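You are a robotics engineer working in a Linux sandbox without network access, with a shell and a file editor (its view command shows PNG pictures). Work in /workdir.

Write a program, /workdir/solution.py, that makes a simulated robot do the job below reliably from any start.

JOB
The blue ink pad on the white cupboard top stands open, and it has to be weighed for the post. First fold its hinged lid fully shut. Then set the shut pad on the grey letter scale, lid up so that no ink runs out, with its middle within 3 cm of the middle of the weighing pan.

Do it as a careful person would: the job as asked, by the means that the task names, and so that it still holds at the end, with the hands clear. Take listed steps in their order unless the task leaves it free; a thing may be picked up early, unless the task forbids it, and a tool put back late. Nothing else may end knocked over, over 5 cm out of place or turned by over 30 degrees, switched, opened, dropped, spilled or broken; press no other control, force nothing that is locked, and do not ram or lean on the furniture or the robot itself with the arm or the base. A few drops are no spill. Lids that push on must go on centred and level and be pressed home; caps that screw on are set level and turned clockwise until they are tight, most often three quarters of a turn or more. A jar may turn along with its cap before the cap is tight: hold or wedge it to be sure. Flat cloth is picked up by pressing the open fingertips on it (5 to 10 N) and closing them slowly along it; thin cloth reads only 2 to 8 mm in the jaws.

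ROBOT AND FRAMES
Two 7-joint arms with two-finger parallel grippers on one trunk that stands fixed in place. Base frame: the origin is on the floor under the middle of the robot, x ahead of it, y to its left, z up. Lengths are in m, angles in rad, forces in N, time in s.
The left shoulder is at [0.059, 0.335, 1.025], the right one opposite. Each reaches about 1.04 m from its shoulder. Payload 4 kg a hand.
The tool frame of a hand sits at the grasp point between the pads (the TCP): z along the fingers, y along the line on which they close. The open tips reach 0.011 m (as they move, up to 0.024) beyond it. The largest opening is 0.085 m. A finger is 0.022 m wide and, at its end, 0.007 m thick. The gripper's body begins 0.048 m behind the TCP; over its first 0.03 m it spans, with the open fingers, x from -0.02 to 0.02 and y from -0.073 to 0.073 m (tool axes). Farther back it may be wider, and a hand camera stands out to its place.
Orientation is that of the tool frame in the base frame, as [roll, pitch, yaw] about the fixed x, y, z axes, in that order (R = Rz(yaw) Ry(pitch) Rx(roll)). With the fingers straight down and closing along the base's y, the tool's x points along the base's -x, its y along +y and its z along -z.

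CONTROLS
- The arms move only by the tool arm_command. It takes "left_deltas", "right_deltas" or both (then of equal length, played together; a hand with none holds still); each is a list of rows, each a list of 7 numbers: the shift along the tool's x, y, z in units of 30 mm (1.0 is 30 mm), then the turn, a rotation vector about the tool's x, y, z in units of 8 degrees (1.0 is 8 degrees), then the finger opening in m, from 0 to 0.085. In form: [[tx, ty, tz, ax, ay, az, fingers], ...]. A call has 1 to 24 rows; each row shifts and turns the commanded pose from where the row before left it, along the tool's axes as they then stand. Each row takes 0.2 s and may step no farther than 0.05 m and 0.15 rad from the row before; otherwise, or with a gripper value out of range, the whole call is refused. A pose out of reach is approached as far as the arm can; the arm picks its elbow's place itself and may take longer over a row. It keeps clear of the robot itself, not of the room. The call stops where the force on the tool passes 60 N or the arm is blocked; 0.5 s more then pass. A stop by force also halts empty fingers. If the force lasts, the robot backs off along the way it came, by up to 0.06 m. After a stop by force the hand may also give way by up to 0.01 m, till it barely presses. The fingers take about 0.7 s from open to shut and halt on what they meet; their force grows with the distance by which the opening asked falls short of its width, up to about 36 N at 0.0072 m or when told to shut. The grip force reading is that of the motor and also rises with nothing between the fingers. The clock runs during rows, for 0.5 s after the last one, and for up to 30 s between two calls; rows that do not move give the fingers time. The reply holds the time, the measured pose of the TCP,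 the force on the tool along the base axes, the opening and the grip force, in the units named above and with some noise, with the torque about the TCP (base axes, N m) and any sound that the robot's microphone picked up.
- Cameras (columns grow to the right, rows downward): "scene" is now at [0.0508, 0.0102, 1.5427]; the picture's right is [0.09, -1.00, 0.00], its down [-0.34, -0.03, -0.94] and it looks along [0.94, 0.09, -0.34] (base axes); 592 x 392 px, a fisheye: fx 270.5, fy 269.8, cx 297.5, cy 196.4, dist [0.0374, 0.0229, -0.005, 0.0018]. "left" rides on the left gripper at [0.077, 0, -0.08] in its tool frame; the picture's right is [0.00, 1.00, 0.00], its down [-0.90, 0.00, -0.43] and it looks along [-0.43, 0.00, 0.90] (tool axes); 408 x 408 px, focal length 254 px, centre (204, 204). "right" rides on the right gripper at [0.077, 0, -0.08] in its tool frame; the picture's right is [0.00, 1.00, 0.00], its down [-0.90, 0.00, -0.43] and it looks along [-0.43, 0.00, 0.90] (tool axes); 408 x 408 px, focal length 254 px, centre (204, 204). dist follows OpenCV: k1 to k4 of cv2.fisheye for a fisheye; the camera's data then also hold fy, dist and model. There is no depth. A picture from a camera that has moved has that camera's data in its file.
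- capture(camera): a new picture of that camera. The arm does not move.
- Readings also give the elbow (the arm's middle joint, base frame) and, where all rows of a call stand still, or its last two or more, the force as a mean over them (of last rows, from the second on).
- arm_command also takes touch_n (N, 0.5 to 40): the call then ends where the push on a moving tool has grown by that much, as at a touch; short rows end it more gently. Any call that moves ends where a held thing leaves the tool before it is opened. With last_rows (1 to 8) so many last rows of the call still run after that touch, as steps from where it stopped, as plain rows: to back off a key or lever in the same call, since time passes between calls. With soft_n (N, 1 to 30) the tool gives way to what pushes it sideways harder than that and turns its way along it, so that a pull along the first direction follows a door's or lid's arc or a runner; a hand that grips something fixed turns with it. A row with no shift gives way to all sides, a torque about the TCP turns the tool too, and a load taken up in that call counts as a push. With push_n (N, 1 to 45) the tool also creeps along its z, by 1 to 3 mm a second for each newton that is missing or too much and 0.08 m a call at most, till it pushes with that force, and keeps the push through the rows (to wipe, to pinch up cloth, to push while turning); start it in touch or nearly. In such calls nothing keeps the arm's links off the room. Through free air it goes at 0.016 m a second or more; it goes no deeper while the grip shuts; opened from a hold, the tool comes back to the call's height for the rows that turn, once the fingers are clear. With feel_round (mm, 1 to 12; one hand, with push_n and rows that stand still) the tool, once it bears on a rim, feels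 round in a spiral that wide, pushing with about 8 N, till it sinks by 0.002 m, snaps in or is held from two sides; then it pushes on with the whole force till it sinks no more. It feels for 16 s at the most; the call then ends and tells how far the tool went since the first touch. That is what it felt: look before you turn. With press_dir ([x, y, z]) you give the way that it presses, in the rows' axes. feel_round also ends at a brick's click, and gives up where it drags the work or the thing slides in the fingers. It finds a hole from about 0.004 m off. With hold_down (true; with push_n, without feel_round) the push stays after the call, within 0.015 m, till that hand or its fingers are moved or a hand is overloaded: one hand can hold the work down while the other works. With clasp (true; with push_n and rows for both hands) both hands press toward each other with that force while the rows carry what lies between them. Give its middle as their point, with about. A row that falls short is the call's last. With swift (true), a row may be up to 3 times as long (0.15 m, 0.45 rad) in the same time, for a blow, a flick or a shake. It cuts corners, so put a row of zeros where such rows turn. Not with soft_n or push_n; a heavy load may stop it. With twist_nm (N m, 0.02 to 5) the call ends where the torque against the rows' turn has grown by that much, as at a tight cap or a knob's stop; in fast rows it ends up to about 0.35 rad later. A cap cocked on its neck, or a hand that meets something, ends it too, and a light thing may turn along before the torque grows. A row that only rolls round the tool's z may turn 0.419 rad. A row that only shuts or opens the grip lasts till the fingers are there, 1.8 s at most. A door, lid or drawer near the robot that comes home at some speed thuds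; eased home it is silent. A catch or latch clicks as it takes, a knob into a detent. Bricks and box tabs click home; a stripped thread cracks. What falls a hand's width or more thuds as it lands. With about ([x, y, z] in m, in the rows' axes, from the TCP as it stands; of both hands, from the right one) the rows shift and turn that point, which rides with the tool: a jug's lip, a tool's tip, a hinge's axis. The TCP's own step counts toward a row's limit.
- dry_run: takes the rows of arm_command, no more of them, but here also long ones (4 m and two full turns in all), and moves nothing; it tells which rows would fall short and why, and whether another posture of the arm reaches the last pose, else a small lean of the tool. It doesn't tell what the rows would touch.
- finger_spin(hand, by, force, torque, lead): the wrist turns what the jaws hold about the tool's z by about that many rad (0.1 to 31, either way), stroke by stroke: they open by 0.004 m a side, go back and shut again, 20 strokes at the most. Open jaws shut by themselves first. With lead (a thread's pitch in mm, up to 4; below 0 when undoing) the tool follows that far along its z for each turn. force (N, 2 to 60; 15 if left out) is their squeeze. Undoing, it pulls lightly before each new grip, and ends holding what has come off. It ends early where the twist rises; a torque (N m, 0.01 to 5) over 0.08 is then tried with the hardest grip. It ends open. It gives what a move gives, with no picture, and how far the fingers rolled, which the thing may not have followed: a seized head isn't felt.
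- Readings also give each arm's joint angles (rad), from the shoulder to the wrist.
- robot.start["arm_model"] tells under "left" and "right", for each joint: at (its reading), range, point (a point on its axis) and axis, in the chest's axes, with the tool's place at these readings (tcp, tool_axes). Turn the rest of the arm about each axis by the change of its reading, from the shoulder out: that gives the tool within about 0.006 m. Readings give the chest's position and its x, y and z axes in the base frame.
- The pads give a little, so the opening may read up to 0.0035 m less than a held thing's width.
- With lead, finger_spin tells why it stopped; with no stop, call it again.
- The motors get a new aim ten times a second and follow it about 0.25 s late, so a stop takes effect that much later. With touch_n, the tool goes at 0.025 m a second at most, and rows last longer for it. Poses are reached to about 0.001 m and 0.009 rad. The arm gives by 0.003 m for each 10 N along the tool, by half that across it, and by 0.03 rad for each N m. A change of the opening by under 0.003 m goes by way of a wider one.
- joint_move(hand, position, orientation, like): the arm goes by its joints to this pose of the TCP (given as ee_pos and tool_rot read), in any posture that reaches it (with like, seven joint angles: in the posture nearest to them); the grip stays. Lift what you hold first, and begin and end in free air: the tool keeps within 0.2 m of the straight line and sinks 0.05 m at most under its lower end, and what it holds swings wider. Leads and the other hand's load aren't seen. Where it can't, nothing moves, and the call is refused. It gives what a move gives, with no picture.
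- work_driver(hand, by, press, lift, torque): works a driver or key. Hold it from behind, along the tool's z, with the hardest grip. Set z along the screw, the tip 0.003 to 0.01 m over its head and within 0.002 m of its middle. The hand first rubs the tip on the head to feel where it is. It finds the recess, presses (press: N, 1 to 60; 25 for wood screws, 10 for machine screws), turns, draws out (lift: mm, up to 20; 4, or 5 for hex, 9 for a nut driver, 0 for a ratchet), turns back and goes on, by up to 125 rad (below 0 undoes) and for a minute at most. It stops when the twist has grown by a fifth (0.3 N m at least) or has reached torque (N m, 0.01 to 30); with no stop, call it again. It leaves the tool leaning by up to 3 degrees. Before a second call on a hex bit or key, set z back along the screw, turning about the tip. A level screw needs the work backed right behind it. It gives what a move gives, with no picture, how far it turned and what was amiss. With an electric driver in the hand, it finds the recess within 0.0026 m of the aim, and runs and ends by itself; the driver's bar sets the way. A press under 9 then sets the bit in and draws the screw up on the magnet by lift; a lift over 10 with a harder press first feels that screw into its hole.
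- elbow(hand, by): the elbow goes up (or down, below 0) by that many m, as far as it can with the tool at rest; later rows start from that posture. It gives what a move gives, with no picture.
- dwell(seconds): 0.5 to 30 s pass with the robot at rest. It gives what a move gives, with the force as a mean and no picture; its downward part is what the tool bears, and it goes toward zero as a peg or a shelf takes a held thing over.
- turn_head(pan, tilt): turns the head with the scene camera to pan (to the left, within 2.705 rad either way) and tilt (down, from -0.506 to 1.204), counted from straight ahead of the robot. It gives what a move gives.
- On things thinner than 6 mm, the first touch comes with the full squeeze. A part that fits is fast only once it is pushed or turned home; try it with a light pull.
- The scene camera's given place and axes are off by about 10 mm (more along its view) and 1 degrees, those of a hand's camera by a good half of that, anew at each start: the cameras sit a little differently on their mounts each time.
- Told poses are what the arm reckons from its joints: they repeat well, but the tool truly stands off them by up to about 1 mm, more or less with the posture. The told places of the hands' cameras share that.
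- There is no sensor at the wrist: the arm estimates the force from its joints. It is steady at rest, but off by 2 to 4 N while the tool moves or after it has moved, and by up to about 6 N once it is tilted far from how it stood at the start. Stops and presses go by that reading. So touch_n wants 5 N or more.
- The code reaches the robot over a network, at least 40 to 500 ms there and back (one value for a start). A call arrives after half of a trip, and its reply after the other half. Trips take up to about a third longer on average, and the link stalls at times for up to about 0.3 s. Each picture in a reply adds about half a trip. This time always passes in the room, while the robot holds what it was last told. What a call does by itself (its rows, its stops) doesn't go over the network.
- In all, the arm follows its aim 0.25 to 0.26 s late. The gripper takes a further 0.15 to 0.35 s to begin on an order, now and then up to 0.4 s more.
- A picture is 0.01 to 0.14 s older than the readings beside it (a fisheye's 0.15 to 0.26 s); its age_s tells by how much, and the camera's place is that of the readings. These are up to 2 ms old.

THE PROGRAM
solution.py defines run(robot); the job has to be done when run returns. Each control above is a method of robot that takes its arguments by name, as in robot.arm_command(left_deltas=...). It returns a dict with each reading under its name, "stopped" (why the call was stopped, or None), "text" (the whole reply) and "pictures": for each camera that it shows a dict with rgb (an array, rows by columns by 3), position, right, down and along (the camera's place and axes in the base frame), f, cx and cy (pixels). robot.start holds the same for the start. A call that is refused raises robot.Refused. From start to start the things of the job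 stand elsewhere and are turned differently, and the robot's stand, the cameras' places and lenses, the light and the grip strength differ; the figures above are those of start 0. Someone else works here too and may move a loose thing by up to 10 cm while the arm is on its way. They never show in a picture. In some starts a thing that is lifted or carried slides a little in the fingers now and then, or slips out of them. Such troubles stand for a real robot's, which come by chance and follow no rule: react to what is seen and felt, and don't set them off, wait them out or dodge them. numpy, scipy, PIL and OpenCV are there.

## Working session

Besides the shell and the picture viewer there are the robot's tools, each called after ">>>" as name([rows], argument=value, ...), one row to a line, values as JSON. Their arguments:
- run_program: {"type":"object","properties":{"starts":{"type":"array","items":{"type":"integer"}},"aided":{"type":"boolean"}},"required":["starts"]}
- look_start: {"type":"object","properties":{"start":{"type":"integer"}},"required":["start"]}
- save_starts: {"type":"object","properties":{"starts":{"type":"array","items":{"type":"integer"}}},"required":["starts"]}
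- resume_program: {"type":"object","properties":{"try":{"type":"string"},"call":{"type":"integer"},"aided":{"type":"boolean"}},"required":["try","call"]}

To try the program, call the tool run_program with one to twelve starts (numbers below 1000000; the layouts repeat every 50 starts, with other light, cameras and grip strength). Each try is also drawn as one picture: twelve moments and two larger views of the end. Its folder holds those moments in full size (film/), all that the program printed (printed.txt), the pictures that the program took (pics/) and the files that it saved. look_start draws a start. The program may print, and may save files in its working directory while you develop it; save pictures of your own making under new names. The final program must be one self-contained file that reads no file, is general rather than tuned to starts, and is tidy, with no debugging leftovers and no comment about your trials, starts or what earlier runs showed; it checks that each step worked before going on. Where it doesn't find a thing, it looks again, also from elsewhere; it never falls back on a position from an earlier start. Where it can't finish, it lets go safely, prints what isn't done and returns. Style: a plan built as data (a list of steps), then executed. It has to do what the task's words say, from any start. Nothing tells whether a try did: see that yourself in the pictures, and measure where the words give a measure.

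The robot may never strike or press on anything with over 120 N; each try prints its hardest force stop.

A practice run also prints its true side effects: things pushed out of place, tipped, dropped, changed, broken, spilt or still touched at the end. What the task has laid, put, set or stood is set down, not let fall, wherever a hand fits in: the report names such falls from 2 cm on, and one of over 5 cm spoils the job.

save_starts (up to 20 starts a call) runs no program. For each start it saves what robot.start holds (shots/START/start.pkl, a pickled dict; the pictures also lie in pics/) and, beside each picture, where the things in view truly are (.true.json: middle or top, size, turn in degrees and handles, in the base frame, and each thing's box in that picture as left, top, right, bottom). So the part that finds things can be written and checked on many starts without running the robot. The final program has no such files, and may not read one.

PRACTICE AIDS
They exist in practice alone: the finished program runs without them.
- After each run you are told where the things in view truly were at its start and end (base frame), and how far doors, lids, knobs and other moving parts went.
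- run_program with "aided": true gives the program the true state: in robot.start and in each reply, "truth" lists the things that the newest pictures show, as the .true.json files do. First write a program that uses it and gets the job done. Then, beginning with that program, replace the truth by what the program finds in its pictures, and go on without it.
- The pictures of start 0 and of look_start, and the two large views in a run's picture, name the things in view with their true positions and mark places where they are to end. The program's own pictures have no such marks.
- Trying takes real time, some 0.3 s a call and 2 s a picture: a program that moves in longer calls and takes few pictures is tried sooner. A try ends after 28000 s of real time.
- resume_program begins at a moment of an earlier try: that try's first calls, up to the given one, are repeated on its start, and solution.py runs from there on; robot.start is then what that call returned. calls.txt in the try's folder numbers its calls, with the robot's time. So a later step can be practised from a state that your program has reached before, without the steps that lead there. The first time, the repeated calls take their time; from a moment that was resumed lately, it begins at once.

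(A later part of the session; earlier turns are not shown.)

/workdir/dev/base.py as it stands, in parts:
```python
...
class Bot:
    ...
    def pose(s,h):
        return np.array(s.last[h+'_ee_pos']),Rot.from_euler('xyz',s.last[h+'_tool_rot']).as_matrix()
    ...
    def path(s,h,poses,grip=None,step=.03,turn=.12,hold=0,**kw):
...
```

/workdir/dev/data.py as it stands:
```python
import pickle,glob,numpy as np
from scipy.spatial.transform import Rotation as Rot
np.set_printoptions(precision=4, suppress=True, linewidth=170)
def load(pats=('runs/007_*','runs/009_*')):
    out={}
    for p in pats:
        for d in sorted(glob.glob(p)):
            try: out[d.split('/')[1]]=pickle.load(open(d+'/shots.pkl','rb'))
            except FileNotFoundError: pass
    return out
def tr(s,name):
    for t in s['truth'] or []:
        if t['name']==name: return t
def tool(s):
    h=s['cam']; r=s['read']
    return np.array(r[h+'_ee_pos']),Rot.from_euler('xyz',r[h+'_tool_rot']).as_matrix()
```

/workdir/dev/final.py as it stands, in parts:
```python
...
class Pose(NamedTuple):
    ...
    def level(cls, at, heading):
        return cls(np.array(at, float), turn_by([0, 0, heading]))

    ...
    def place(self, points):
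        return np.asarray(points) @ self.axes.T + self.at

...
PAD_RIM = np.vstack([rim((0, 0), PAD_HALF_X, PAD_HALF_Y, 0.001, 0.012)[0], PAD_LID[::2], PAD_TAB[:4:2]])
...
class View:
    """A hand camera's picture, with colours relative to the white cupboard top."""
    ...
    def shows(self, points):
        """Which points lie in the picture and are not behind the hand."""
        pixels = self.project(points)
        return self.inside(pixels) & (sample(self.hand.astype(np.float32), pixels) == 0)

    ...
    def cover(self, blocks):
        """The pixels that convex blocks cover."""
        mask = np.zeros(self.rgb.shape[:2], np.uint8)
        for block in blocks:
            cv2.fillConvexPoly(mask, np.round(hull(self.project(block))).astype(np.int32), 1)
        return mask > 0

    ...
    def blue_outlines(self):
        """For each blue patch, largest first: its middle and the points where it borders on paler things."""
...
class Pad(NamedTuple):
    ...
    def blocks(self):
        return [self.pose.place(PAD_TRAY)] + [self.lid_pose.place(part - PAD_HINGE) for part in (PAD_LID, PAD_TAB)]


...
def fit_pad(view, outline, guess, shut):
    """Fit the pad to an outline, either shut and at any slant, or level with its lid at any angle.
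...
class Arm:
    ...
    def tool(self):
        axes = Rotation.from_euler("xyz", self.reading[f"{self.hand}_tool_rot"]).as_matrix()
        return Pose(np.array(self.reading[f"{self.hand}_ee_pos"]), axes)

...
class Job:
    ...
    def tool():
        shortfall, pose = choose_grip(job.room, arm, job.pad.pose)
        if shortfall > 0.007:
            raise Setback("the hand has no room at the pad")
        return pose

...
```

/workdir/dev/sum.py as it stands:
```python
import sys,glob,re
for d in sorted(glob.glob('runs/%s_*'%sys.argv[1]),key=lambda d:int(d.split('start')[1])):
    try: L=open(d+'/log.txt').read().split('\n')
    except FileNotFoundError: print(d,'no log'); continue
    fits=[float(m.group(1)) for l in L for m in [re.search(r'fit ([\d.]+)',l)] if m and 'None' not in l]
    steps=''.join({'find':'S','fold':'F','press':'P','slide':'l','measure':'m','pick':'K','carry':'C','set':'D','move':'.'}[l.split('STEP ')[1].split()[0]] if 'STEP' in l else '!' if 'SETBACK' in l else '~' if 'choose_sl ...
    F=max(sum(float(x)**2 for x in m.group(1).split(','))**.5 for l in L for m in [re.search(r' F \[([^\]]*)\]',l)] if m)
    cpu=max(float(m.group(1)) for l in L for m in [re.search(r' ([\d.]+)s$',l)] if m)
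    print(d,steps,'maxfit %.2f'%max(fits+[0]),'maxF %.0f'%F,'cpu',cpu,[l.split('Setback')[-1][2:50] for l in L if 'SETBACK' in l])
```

>>> run_program(starts=[50,59,60,72,76,80,81,82,86,87,57,70], aided=true)

```text
start 50: the program ran to its end; ended at 137 s after 85 calls; force stops 0; side effects: none; picture: runs/012_start50/film.png
truly, at the start (base frame, m): ink pad lid middle [0.938, -0.023, 0.848], turned to 95.1 degrees (shut 0.0, open 170.0); ink pad middle [0.893, -0.023, 0.807], turned -90.0 degrees; letter scale pan top [0.913, 0.19, 0.818], turned -90.0 degrees; pickup card middle [0.74, -0.31, 0.8], turned 0.0 degrees
truly, at the end (base frame, m): ink pad lid middle [0.916, 0.191, 0.833], turned to -0.0 degrees (shut 0.0, open 170.0); ink pad middle [0.916, 0.192, 0.825], turned -21.0 degrees; letter scale pan top [0.913, 0.19, 0.818], turned -90.0 degrees; pickup card middle [0.74, -0.31, 0.8], turned 0.0 degrees; new tape roll middle [0.758, -0.46, 0.824], turned 0.0 degrees; teaspoon middle [0.748, -0.565, 0.807], turned 3.0 degrees
truly, parts that move: ink pad lid turns from 0 (shut) to 170 (open) degrees: 95.1 at the start, -0 to 95.1 on the way, -0 at the end; letter scale tare button slides from 0 (shut) to 2 (open) mm: -0 at the start, -0 to -0 on the way, -0 at the end; top supply cupboard drawer slides from 0 (shut) to 308 (open) mm: 0 at the start, 0 to 0 on the way, 0 at the end
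Done: the pad is shut and lies 2 mm from the middle of the pan.

start 59: the program ran to its end; ended at 110 s after 68 calls; force stops 0; side effects: none; picture: runs/012_start59/film.png
truly, at the start (base frame, m): ink pad lid middle [0.663, -0.284, 0.848], turned to 95.1 degrees (shut 0.0, open 170.0); ink pad middle [0.618, -0.284, 0.807], turned -90.0 degrees; letter scale pan top [0.756, -0.004, 0.818], turned -90.0 degrees; letter scale tare button middle [0.652, -0.059, 0.819], slid to -0.0 (shut 0.0, open 0.002); letter scale middle [0.738, -0.004, 0.809], turned -90.0 degrees; pickup card middle [0.69, -0.41, 0.8], turned 0.0 degrees; new tape roll middle [0.708, -0.56, 0.824], turned 0.0 degrees
truly, at the end (base frame, m): ink pad lid middle [0.757, -0.002, 0.833], turned to -0.0 degrees (shut 0.0, open 170.0); ink pad middle [0.757, -0.001, 0.825], turned -37.0 degrees; letter scale pan top [0.756, -0.004, 0.818], turned -90.0 degrees; pickup card middle [0.69, -0.41, 0.8], turned 0.0 degrees; new tape roll middle [0.708, -0.56, 0.824], turned 0.0 degrees; letter scale tare button middle [0.652, -0.059, 0.819], slid to -0.0 (shut 0.0, open 0.002)
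truly, parts that move: ink pad lid turns from 0 (shut) to 170 (open) degrees: 95.1 at the start, -0 to 95.1 on the way, -0 at the end; letter scale tare button slides from 0 (shut) to 2 (open) mm: -0 at the start, -0 to -0 on the way, -0 at the end; top supply cupboard drawer slides from 0 (shut) to 308 (open) mm: 0 at the start, 0 to 0 on the way, 0 at the end; left supply cupboard door turns from 0 (shut) to 108 (open) degrees: 0 at the start, 0 to 0 on the way, 0 at the end
Done: the pad is shut and lies 1 mm from the middle of the pan.

start 60: the program ran to its end; ended at 124 s after 71 calls; force stops 0; side effects: none; picture: runs/012_start60/film.png
truly, at the start (base frame, m): ink pad lid middle [0.862, -0.058, 0.848], turned to 95.1 degrees (shut 0.0, open 170.0); ink pad middle [0.817, -0.058, 0.807], turned -90.0 degrees; letter scale pan top [0.806, 0.095, 0.818], turned -90.0 degrees; letter scale tare button middle [0.702, 0.04, 0.819], slid to -0.0 (shut 0.0, open 0.002)
truly, at the end (base frame, m): ink pad lid middle [0.807, 0.098, 0.833], turned to -0.0 degrees (shut 0.0, open 170.0); ink pad middle [0.808, 0.098, 0.825], turned -29.0 degrees; letter scale pan top [0.806, 0.095, 0.818], turned -90.0 degrees; pickup card middle [0.74, -0.36, 0.8], turned 0.0 degrees; new tape roll middle [0.758, -0.51, 0.824], turned 0.0 degrees
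truly, parts that move: ink pad lid turns from 0 (shut) to 170 (open) degrees: 95.1 at the start, -0 to 95.1 on the way, -0 at the end; letter scale tare button slides from 0 (shut) to 2 (open) mm: -0 at the start, -0 to -0 on the way, -0 at the end; top supply cupboard drawer slides from 0 (shut) to 308 (open) mm: 0 at the start, 0 to 0 on the way, 0 at the end; left supply cupboard door turns from 0 (shut) to 108 (open) degrees: 0 at the start, 0 to 0 on the way, 0 at the end
Done: the pad is shut and lies 1 mm from the middle of the pan.

start 72: the program ran to its end; ended at 123 s after 74 calls; force stops 0; side effects: none; picture: runs/012_start72/film.png
truly, at the start (base frame, m): ink pad lid middle [0.802, -0.001, 0.848], turned to 95.1 degrees (shut 0.0, open 170.0); ink pad middle [0.757, -0.001, 0.807], turned -90.0 degrees; letter scale pan top [0.945, 0.14, 0.818], turned -90.0 degrees
truly, at the end (base frame, m): ink pad lid middle [0.948, 0.141, 0.833], turned to -0.0 degrees (shut 0.0, open 170.0); ink pad middle [0.949, 0.142, 0.825], turned -24.0 degrees; letter scale pan top [0.945, 0.14, 0.818], turned -90.0 degrees; pickup card middle [0.79, -0.36, 0.8], turned 0.0 degrees; new tape roll middle [0.808, -0.51, 0.824], turned 0.0 degrees
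truly, parts that move: ink pad lid turns from 0 (shut) to 170 (open) degrees: 95.1 at the start, -0 to 95.1 on the way, -0 at the end; letter scale tare button slides from 0 (shut) to 2 (open) mm: -0 at the start, -0 to -0 on the way, -0 at the end; left supply cupboard door turns from 0 (shut) to 108 (open) degrees: 0 at the start, 0 to 0 on the way, 0 at the end; top supply cupboard drawer slides from 0 (shut) to 308 (open) mm: 0 at the start, 0 to 0 on the way, 0 at the end
Done: the pad is shut and lies 2 mm from the middle of the pan.

start 76: the program ran to its end; ended at 122 s after 78 calls; force stops 0; side effects: none; picture: runs/012_start76/film.png
truly, at the start (base frame, m): ink pad lid middle [0.835, -0.101, 0.848], turned to 95.1 degrees (shut 0.0, open 170.0); ink pad middle [0.79, -0.101, 0.807], turned -90.0 degrees; letter scale pan top [0.982, 0.14, 0.818], turned -90.0 degrees
truly, at the end (base frame, m): ink pad lid middle [0.985, 0.141, 0.833], turned to -0.0 degrees (shut 0.0, open 170.0); ink pad middle [0.985, 0.142, 0.825], turned -12.0 degrees; letter scale pan top [0.982, 0.14, 0.818], turned -90.0 degrees; pickup card middle [0.79, -0.36, 0.8], turned 0.0 degrees; new tape roll middle [0.808, -0.51, 0.824], turned 0.0 degrees
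truly, parts that move: ink pad lid turns from 0 (shut) to 170 (open) degrees: 95.1 at the start, -0 to 95.1 on the way, -0 at the end; letter scale tare button slides from 0 (shut) to 2 (open) mm: -0 at the start, -0 to -0 on the way, -0 at the end; top supply cupboard drawer slides from 0 (shut) to 308 (open) mm: 0 at the start, 0 to 0 on the way, 0 at the end; left supply cupboard door turns from 0 (shut) to 108 (open) degrees: 0 at the start, 0 to 0 on the way, 0 at the end
Done: the pad is shut and lies 1 mm from the middle of the pan.

start 80: the program ran to its end; ended at 123 s after 73 calls; force stops 0; side effects: none; picture: runs/012_start80/film.png
truly, at the start (base frame, m): ink pad lid middle [0.873, -0.177, 0.848], turned to 95.1 degrees (shut 0.0, open 170.0); ink pad middle [0.828, -0.177, 0.807], turned -90.0 degrees; letter scale pan top [0.806, 0.012, 0.818], turned -90.0 degrees; letter scale tare button middle [0.702, -0.043, 0.819], slid to -0.0 (shut 0.0, open 0.002); pickup card middle [0.74, -0.41, 0.8], turned 0.0 degrees
truly, at the end (base frame, m): ink pad lid middle [0.808, 0.013, 0.833], turned to -0.0 degrees (shut 0.0, open 170.0); ink pad middle [0.808, 0.014, 0.825], turned -34.0 degrees; letter scale pan top [0.806, 0.012, 0.818], turned -90.0 degrees; pickup card middle [0.74, -0.41, 0.8], turned 0.0 degrees; new tape roll middle [0.758, -0.56, 0.824], turned 0.0 degrees
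truly, parts that move: ink pad lid turns from 0 (shut) to 170 (open) degrees: 95.1 at the start, -0 to 95.1 on the way, -0 at the end; letter scale tare button slides from 0 (shut) to 2 (open) mm: -0 at the start, -0 to -0 on the way, -0 at the end; top supply cupboard drawer slides from 0 (shut) to 308 (open) mm: 0 at the start, 0 to 0 on the way, 0 at the end; left supply cupboard door turns from 0 (shut) to 108 (open) degrees: 0 at the start, 0 to 0 on the way, 0 at the end
Done: the pad is shut and lies 0 mm from the middle of the pan.

start 81: the program ran to its end; ended at 155 s after 93 calls; force stops 0; side effects: none; picture: runs/012_start81/film.png
truly, at the start (base frame, m): ink pad lid middle [0.944, -0.12, 0.848], turned to 95.1 degrees (shut 0.0, open 170.0); ink pad middle [0.899, -0.12, 0.807], turned -90.0 degrees; letter scale pan top [0.824, 0.19, 0.818], turned -90.0 degrees; letter scale tare button middle [0.72, 0.135, 0.819], slid to -0.0 (shut 0.0, open 0.002); letter scale middle [0.806, 0.19, 0.809], turned -90.0 degrees
truly, at the end (base frame, m): ink pad lid middle [0.826, 0.192, 0.833], turned to -0.0 degrees (shut 0.0, open 170.0); ink pad middle [0.826, 0.193, 0.825], turned -22.0 degrees; letter scale pan top [0.824, 0.19, 0.818], turned -90.0 degrees; pickup card middle [0.79, -0.31, 0.8], turned 0.0 degrees; new tape roll middle [0.808, -0.46, 0.824], turned 0.0 degrees; letter scale tare button middle [0.72, 0.135, 0.819], slid to -0.0 (shut 0.0, open 0.002); letter scale middle [0.806, 0.19, 0.809], turned -90.0 degrees
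truly, parts that move: ink pad lid turns from 0 (shut) to 170 (open) degrees: 95.1 at the start, -0 to 95.1 on the way, -0 at the end; letter scale tare button slides from 0 (shut) to 2 (open) mm: -0 at the start, -0 to -0 on the way, -0 at the end; top supply cupboard drawer slides from 0 (shut) to 308 (open) mm: 0 at the start, 0 to 0 on the way, 0 at the end; left supply cupboard door turns from 0 (shut) to 108 (open) degrees: 0 at the start, 0 to 0 on the way, 0 at the end
Could not press the lid fully shut: the fingers did not meet the lid at its shut height.
Done: the pad is shut and lies 1 mm from the middle of the pan.

start 82: the program ran to its end; ended at 149 s after 78 calls; force stops 0; side effects: none; picture: runs/012_start82/film.png
truly, at the start (base frame, m): ink pad lid middle [0.669, 0.035, 0.848], turned to 95.1 degrees (shut 0.0, open 170.0); ink pad middle [0.624, 0.035, 0.807], turned -90.0 degrees; letter scale pan top [0.878, 0.14, 0.818], turned -90.0 degrees; pickup card middle [0.69, -0.36, 0.8], turned 0.0 degrees; letter scale tare button middle [0.774, 0.085, 0.819], slid to -0.0 (shut 0.0, open 0.002)
truly, at the end (base frame, m): ink pad lid middle [0.879, 0.144, 0.833], turned to -0.0 degrees (shut 0.0, open 170.0); ink pad middle [0.88, 0.145, 0.825], turned -25.0 degrees; letter scale pan top [0.878, 0.14, 0.818], turned -90.0 degrees; pickup card middle [0.69, -0.36, 0.8], turned 0.0 degrees; new tape roll middle [0.708, -0.51, 0.824], turned 0.0 degrees; teaspoon middle [0.698, -0.615, 0.807], turned 3.0 degrees; red-edged seal sticker middle [0.879, -0.472, 0.828], turned -82.0 degrees
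truly, parts that move: ink pad lid turns from 0 (shut) to 170 (open) degrees: 95.1 at the start, -0 to 95.1 on the way, -0 at the end; letter scale tare button slides from 0 (shut) to 2 (open) mm: -0 at the start, -0 to -0 on the way, -0 at the end; left supply cupboard door turns from 0 (shut) to 108 (open) degrees: 0 at the start, 0 to 0 on the way, 0 at the end
Could not press the lid fully shut: the pad is not where it was expected.
Done: the pad is shut and lies 3 mm from the middle of the pan.

start 86: the program ran to its end; ended at 242 s after 132 calls; force stops 0; side effects: none; picture: runs/012_start86/film.png
truly, at the start (base frame, m): ink pad lid middle [0.987, -0.107, 0.848], turned to 95.1 degrees (shut 0.0, open 170.0); ink pad middle [0.942, -0.107, 0.807], turned -90.0 degrees; letter scale pan top [0.915, 0.19, 0.818], turned -90.0 degrees
truly, at the end (base frame, m): ink pad lid middle [0.919, 0.192, 0.833], turned to -0.0 degrees (shut 0.0, open 170.0); ink pad middle [0.919, 0.193, 0.825], turned -22.0 degrees; letter scale pan top [0.915, 0.19, 0.818], turned -90.0 degrees; pickup card middle [0.74, -0.31, 0.8], turned 0.0 degrees; new tape roll middle [0.758, -0.46, 0.824], turned 0.0 degrees; teaspoon middle [0.748, -0.565, 0.807], turned 3.0 degrees
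truly, parts that move: ink pad lid turns from 0 (shut) to 170 (open) degrees: 95.1 at the start, -0 to 95.1 on the way, -0 at the end; letter scale tare button slides from 0 (shut) to 2 (open) mm: -0 at the start, -0 to -0 on the way, -0 at the end; top supply cupboard drawer slides from 0 (shut) to 308 (open) mm: 0 at the start, 0 to 0 on the way, 0 at the end; left supply cupboard door turns from 0 (shut) to 108 (open) degrees: 0 at the start, 0 to 0 on the way, 0 at the end
Could not carry the pad over the pan: the pad slipped out of the fingers.
Could not pick the pad up: the pad slipped out of the fingers.
Done: the pad is shut and lies 3 mm from the middle of the pan.

start 87: the program ran to its end; ended at 200 s after 132 calls; force stops 0; side effects: none; picture: runs/012_start87/film.png
truly, at the start (base frame, m): ink pad lid middle [0.889, -0.211, 0.848], turned to 95.1 degrees (shut 0.0, open 170.0); ink pad middle [0.844, -0.211, 0.807], turned -90.0 degrees; letter scale pan top [0.806, 0.005, 0.818], turned -90.0 degrees; letter scale tare button middle [0.702, -0.05, 0.819], slid to -0.0 (shut 0.0, open 0.002); letter scale middle [0.788, 0.005, 0.809], turned -90.0 degrees
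truly, at the end (base frame, m): ink pad lid middle [0.809, 0.007, 0.833], turned to -0.0 degrees (shut 0.0, open 170.0); ink pad middle [0.81, 0.008, 0.825], turned -35.0 degrees; letter scale pan top [0.806, 0.005, 0.818], turned -90.0 degrees; pickup card middle [0.74, -0.41, 0.8], turned 0.0 degrees; new tape roll middle [0.758, -0.56, 0.824], turned 0.0 degrees
truly, parts that move: ink pad lid turns from 0 (shut) to 170 (open) degrees: 95.1 at the start, -0 to 95.1 on the way, -0 at the end; letter scale tare button slides from 0 (shut) to 2 (open) mm: -0 at the start, -0 to -0 on the way, -0 at the end; top supply cupboard drawer slides from 0 (shut) to 308 (open) mm: 0 at the start, 0 to 0 on the way, 0 at the end; left supply cupboard door turns from 0 (shut) to 108 (open) degrees: 0 at the start, 0 to 0 on the way, 0 at the end
Could not pick the pad up: the pad slipped out of the fingers.
Could not carry the pad over the pan: the pad slipped out of the fingers.
Done: the pad is shut and lies 1 mm from the middle of the pan.

start 57: the program ran to its end; ended at 115 s after 70 calls; force stops 0; side effects: none; picture: runs/012_start57/film.png
truly, at the start (base frame, m): ink pad lid middle [0.868, -0.138, 0.848], turned to 95.1 degrees (shut 0.0, open 170.0); ink pad middle [0.823, -0.138, 0.807], turned -90.0 degrees; letter scale pan top [0.806, 0.044, 0.818], turned -90.0 degrees; pickup card middle [0.74, -0.36, 0.8], turned 0.0 degrees; letter scale tare button middle [0.702, -0.011, 0.819], slid to -0.0 (shut 0.0, open 0.002); new tape roll middle [0.758, -0.51, 0.824], turned 0.0 degrees
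truly, at the end (base frame, m): ink pad lid middle [0.809, 0.046, 0.833], turned to -0.0 degrees (shut 0.0, open 170.0); ink pad middle [0.809, 0.047, 0.825], turned -32.0 degrees; letter scale pan top [0.806, 0.044, 0.818], turned -90.0 degrees; pickup card middle [0.74, -0.36, 0.8], turned 0.0 degrees; new tape roll middle [0.758, -0.51, 0.824], turned 0.0 degrees
truly, parts that move: ink pad lid turns from 0 (shut) to 170 (open) degrees: 95.1 at the start, -0 to 95.1 on the way, -0 at the end; letter scale tare button slides from 0 (shut) to 2 (open) mm: -0 at the start, -0 to -0 on the way, -0 at the end; top supply cupboard drawer slides from 0 (shut) to 308 (open) mm: 0 at the start, 0 to 0 on the way, 0 at the end; left supply cupboard door turns from 0 (shut) to 108 (open) degrees: 0 at the start, 0 to 0 on the way, 0 at the end
Done: the pad is shut and lies 2 mm from the middle of the pan.

start 70: the program ran to its end; ended at 108 s after 72 calls; force stops 0; side effects: none; picture: runs/012_start70/film.png
truly, at the start (base frame, m): ink pad lid middle [0.811, -0.106, 0.848], turned to 95.1 degrees (shut 0.0, open 170.0); ink pad middle [0.766, -0.106, 0.807], turned -90.0 degrees; letter scale pan top [0.72, 0.19, 0.818], turned -90.0 degrees; pickup card middle [0.59, -0.31, 0.8], turned 0.0 degrees; letter scale tare button middle [0.616, 0.135, 0.819], slid to -0.0 (shut 0.0, open 0.002); new tape roll middle [0.608, -0.46, 0.824], turned 0.0 degrees; letter scale middle [0.702, 0.19, 0.809], turned -90.0 degrees; pickup card middle [0.78, -0.27, 0.8], turned 0.0 degrees; teaspoon middle [0.598, -0.565, 0.807], turned 3.0 degrees; red-edged seal sticker middle [0.779, -0.422, 0.828], turned -82.0 degrees; full paper roll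 middle [0.798, -0.42, 0.828], turned -90.0 degrees; full paper roll middle [0.778, -0.51, 0.828], turned -60.0 degrees
truly, at the end (base frame, m): ink pad lid middle [0.723, 0.193, 0.833], turned to -0.0 degrees (shut 0.0, open 170.0); ink pad middle [0.723, 0.194, 0.825], turned -24.0 degrees; letter scale pan top [0.72, 0.19, 0.818], turned -90.0 degrees; new tape roll middle [0.608, -0.46, 0.824], turned 0.0 degrees; pickup card middle [0.59, -0.31, 0.8], turned 0.0 degrees; red-edged seal sticker middle [0.779, -0.422, 0.828], turned -82.0 degrees; letter scale tare button middle [0.616, 0.135, 0.819], slid to -0.0 (shut 0.0, open 0.002); teaspoon middle [0.598, -0.565, 0.807], turned 3.0 degrees; letter scale middle [0.702, 0.19, 0.809], turned -90.0 degrees; full paper roll middle [0.798, -0.42, 0.828], turned -90.0 degrees; full paper roll middle [0.778, -0.51, 0.828], turned -60.0 degrees; pickup card middle [0.78, -0.27, 0.8], turned 0.0 degrees; mug middle [0.568, -0.67, 0.847], turned 100.0 degrees; lid middle [0.788, -0.7, 1.01], turned 0.0 degrees
truly, parts that move: ink pad lid turns from 0 (shut) to 170 (open) degrees: 95.1 at the start, -0 to 95.1 on the way, -0 at the end; letter scale tare button slides from 0 (shut) to 2 (open) mm: -0 at the start, -0 to -0 on the way, -0 at the end; top supply cupboard drawer slides from 0 (shut) to 308 (open) mm: 0 at the start, 0 to 0 on the way, 0 at the end
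Done: the pad is shut and lies 2 mm from the middle of the pan.
```

```bash
cd /workdir; python3 dev/sum.py 012; for s in 81 82; do echo == $s; grep -v "   move" runs/012_start$s/log.txt | cut -c1-150 | grep -B7 -A3 SETBACK | head -14;  grep -B3 SETBACK runs/012_start$s/log.txt | cut -c1-200; done; for s in 86 87; do echo == $s; grep -E "truth|SETBACK|choose|STEP" runs/012_start$s/log.txt | cut -c1-130 | grep -B2 -A3 SETBACK; done
```

```text
runs/012_start50 SFPl~~mKCD. maxfit 0.47 maxF 14 cpu 3.5 []
runs/012_start57 SFPl~mKCD. maxfit 0.48 maxF 11 cpu 3.2 []
runs/012_start59 SFPmKCD. maxfit 0.38 maxF 7 cpu 2.1 []
runs/012_start60 SFPl~mKCD. maxfit 0.50 maxF 13 cpu 3.2 []
runs/012_start70 SFPl~mKCD. maxfit 0.45 maxF 12 cpu 3.1 []
runs/012_start72 SFPl~mKCD. maxfit 0.52 maxF 11 cpu 3.2 []
runs/012_start76 SFPl~mKCD. maxfit 0.48 maxF 11 cpu 3.1 []
runs/012_start80 SFPl~mKCD. maxfit 0.50 maxF 12 cpu 4.8 []
runs/012_start81 SFP!SPl~mKCD. maxfit 0.39 maxF 12 cpu 3.2 ['the fingers did not meet the lid at its shut hei']
runs/012_start82 SFP!SPmKCD. maxfit 0.58 maxF 3 cpu 2.4 ["the pad is not where it was expected')"]
runs/012_start86 SFPl~mKC!SmK!SmKCD. maxfit 0.40 maxF 13 cpu 3.3 ["the pad slipped out of the fingers')", "the pad slipped out of the fingers')"]
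runs/012_start87 SFPl~mK!SmKC!SmKCD. maxfit 0.50 maxF 13 cpu 3.1 ["the pad slipped out of the fingers')", "the pad slipped out of the fingers')"]
== 81
  33.5 STEP fold the lid down
  33.5   choose_sweep 52 0.0s
  50.9 look 6 right ('truth', [0.899, -0.12, 0.807], 0.0, 0, -0.0)
  50.9   track_pad [ 0.8991 -0.1181  0.7987] hd 0.1 slant 0.0 lid 0.0 fit 0.21 0.0s
  50.9 STEP press the lid fully shut
  57.6 look 7 right ('truth', [0.899, -0.12, 0.807], 0.0, 0, -0.0)
  57.6   track_pad [ 0.8987 -0.1185  0.7995] hd 0.1 slant 0.0 lid 0.0 fit 0.32 0.1s
  61.1 SETBACK Setback('the fingers did not meet the lid at its shut height')
  62.6 STEP find the pad and the scale
  64.7 look 8 left ('truth', [0.968, -0.129, 0.807], -1.0, 0, -0.0)
  68.4 look 9 right ('truth', [0.968, -0.129, 0.807], -1.0, 0, -0.0)
  57.6   track_pad [ 0.8987 -0.1185  0.7995] hd 0.1 slant 0.0 lid 0.0 fit 0.32 0.1s
  59.5    move right [ 0.8938 -0.1186  0.8466] err 1.1mm 0.004 F [1.0, -2.2, -0.8] w 0.07 q [ 0.5  1.1  0.3  1.   0.   0.3 -0.4]  
  61.1    move right [ 0.8953 -0.1192  0.8258] err 1.2mm 0.004 F [1.6, -2.1, 1.0] w 0.07 q [ 0.5  1.1  0.3  1.   0.   0.3 -0.4] {'touch_n': 6} 
  61.1 SETBACK Setback('the fingers did not meet the lid at its shut height')
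== 82
  36.8 STEP fold the lid down
  36.8   choose_sweep 45 0.0s
  54.6 look 6 left ('truth', [0.624, 0.035, 0.807], 0.0, 0, -0.0)
  54.6   track_pad [0.623  0.0354 0.7988] hd -0.1 slant 0.0 lid 0.0 fit 0.25 0.0s
  54.6 STEP press the lid fully shut
  60.4 look 7 left ('truth', [0.624, 0.035, 0.807], 0.0, 0, -0.0)
  60.4   track_pad None fit 9.00 0.1s
  60.4 SETBACK Setback('the pad is not where it was expected')
  63.4 STEP find the pad and the scale
  66.2 look 8 left ('truth', [0.624, 0.035, 0.807], 0.0, 0, -0.0)
  70.1 look 9 right ('truth', [0.624, 0.035, 0.807], 0.0, 0, -0.0)
  60.4    move left [0.6187 0.035  0.8836] err 0.8mm 0.005 F [-0.6, 1.4, -0.4] w 0.0704 q [ 1.2  0.8  0.8  1.8 -0.4  0.1 -0.4]  
  60.4 look 7 left ('truth', [0.624, 0.035, 0.807], 0.0, 0, -0.0)
  60.4   track_pad None fit 9.00 0.1s
  60.4 SETBACK Setback('the pad is not where it was expected')
== 86
 121.5 STEP carry the pad over the pan
 121.5   choose_route [(array([0.8818, 0.0641, 0.837 ]), 48), (array([0.9184, 0.1937, 0.837 ]), 69)] 0.1s
 125.3 SETBACK Setback('the pad slipped out of the fingers')
 130.4 STEP find the pad and the scale
 137.0 look 17 left ('truth', [0.86, 0.002, 0.807], 36.0, 0, -0.0)
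 140.0 look 18 right ('truth', [0.86, 0.002, 0.807], 36.0, 0, -0.0)
--
 169.3 look 25 left ('truth', [0.86, 0.002, 0.807], 36.0, 0, -0.0)
 172.1 look 26 left ('truth', [0.86, 0.002, 0.807], 36.0, 0, -0.0)
 175.5 SETBACK Setback('the pad slipped out of the fingers')
 180.2 STEP find the pad and the scale
 183.6 look 27 left ('truth', [0.858, 0.005, 0.807], 38.0, 0, -0.0)
 186.4 look 28 right ('truth', [0.858, 0.005, 0.807], 38.0, 0, -0.0)
== 87
  91.5 look 14 left ('truth', [0.81, -0.17, 0.807], 28.0, 0, -0.0)
  93.8 look 15 left ('truth', [0.81, -0.17, 0.807], 28.0, 0, -0.0)
  96.0 SETBACK Setback('the pad slipped out of the fingers')
  99.5 STEP find the pad and the scale
 103.0 look 16 left ('truth', [0.808, -0.17, 0.807], 28.0, 0, -0.0)
 105.1 look 17 right ('truth', [0.808, -0.17, 0.807], 28.0, 0, -0.0)
--
 137.8 STEP carry the pad over the pan
 137.8   choose_route [(array([ 0.8094, -0.0814,  0.8361]), 42), (array([0.8103, 0.0076, 0.8361]), 55)] 0.1s
 140.4 SETBACK Setback('the pad slipped out of the fingers')
 144.1 STEP find the pad and the scale
 147.2 look 27 left ('truth', [0.805, -0.125, 0.818], 35.0, 9, -0.0)
 149.3 look 28 right ('truth', [0.805, -0.125, 0.818], 35.0, 9, -0.0)
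```

```bash
cd /workdir && cat > dev/dbg.py <<'EOF'
import sys; sys.path.insert(0,'dev')
from data import *
from final import *
def views(run):
    sh=pickle.load(open(run+'/shots.pkl','rb')); M={}; V=[]
    for s in sh:
        h=s['cam']; v=View(s['pic'],Pose(*tool(s)),s['read'][h+'_gripper_width'],M.get(h)); M[h]=v.mount_error; V.append(v)
    return sh,V
def true_pad(s):
    t=tr(s,'ink pad'); l=tr(s,'ink pad lid')
    return t and Pad(Pose.level(np.array(t['centre'])-[0,0,.007],np.radians(t['yaw']+90)),np.radians(max(l['now'],0)) if l else 0.)
def draw(s,v,pad=None,S=2):
    im=(255*np.clip(s['pic']['rgb']/140.,0,1)**.7).astype(np.uint8)[:,:,::-1]; im=cv2.resize(im,None,fx=S,fy=S)
    for m,c in((v.hand,(0,255,255)),(v.blue,(0,255,0))): cv2.drawContours(im,[k*S for k in cv2.findContours(m.astype(np.uint8),cv2.RETR_LIST,1)[0]],-1,c,1)
    for _,o in v.blue_outlines():
        for p in o: cv2.circle(im,tuple(((p+.5)*S).astype(int).tolist()),1,(0,0,255),-1)
    return im
if __name__=='__main__':
    sh,V=views(sys.argv[1]); ims=[]
    for i in map(int,sys.argv[2:]):
        s,v=sh[i],V[i]; p=true_pad(s); ims.append(draw(s,v))
        if p:
            cov=v.cover(p.blocks())&~v.hand; print(i,'blue share',(v.blue&cov).sum()/cov.sum(),'rim shown',v.shows(p.pose.place(PAD_RIM)).mean(),[fit_pad(v,o,p,sh_)[0] for _,o in v.blue_outlines() for sh_ in(True,False)])
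    cv2.imwrite('pics/dbg.png',np.hstack(ims))
EOF
python3 dev/dbg.py runs/012_start82 7 13
python3 - <<'EOF'
import sys,glob,collections; sys.path.insert(0,'/workdir/dev')
from dbg import *
st=collections.defaultdict(list)
for r in sorted(glob.glob('/workdir/runs/012_*')):
    sh,V=views(r)
    for s,v in zip(sh,V):
        p=true_pad(s)
        if p and s['tag'] not in('survey','check_pan') and not tr(s,'ink pad')['tilt']:
            cov=v.cover(p.blocks())&~v.hand; st[s['tag'],round(s['read'][s['cam']+'_gripper_width'],2)].append(((v.blue&cov).sum()/cov.sum(),v.shows(p.pose.place(PAD_RIM)).mean()))
for k,v in st.items(): print(k,len(v),np.min(v,0),np.median(v,0))
EOF
```

```text
7 blue share 0.9846830139432653 rim shown 0.5555555555555556 [inf, inf]
13 blue share 0.9789545145960624 rim shown 0.5833333333333334 [inf, np.float64(0.4195071857516234)]
('fold_lid', 0.09) 11 [0.9338 0.9444] [0.9396 1.    ]
('press_lid', 0.07) 14 [0.9652 0.5556] [0.9755 0.6111]
('press_lid', 0.09) 10 [0.9274 1.    ] [0.9413 1.    ]
('slide_pad', 0.07) 11 [0.9681 0.6111] [0.975  0.6944]
('slide_pad', 0.09) 8 [0.933 1.   ] [0.9374 1.    ]
('slide_pad', 0.08) 3 [0.9297 1.    ] [0.9373 1.    ]
('pick_up', 0.09) 45 [0.9361 1.    ] [0.9644 1.    ]
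('pick_up', 0.07) 28 [0.9481 0.7778] [0.9751 0.7778]
('carry', 0.07) 28 [0.9493 0.7778] [0.9712 0.7778]
('set_down', 0.09) 12 [0.9522 1.    ] [0.9566 1.    ]
('fold_lid', 0.08) 1 [0.9378 1.    ] [0.9378 1.    ]
('press_lid', 0.08) 2 [0.9302 1.    ] [0.9365 1.    ]
```

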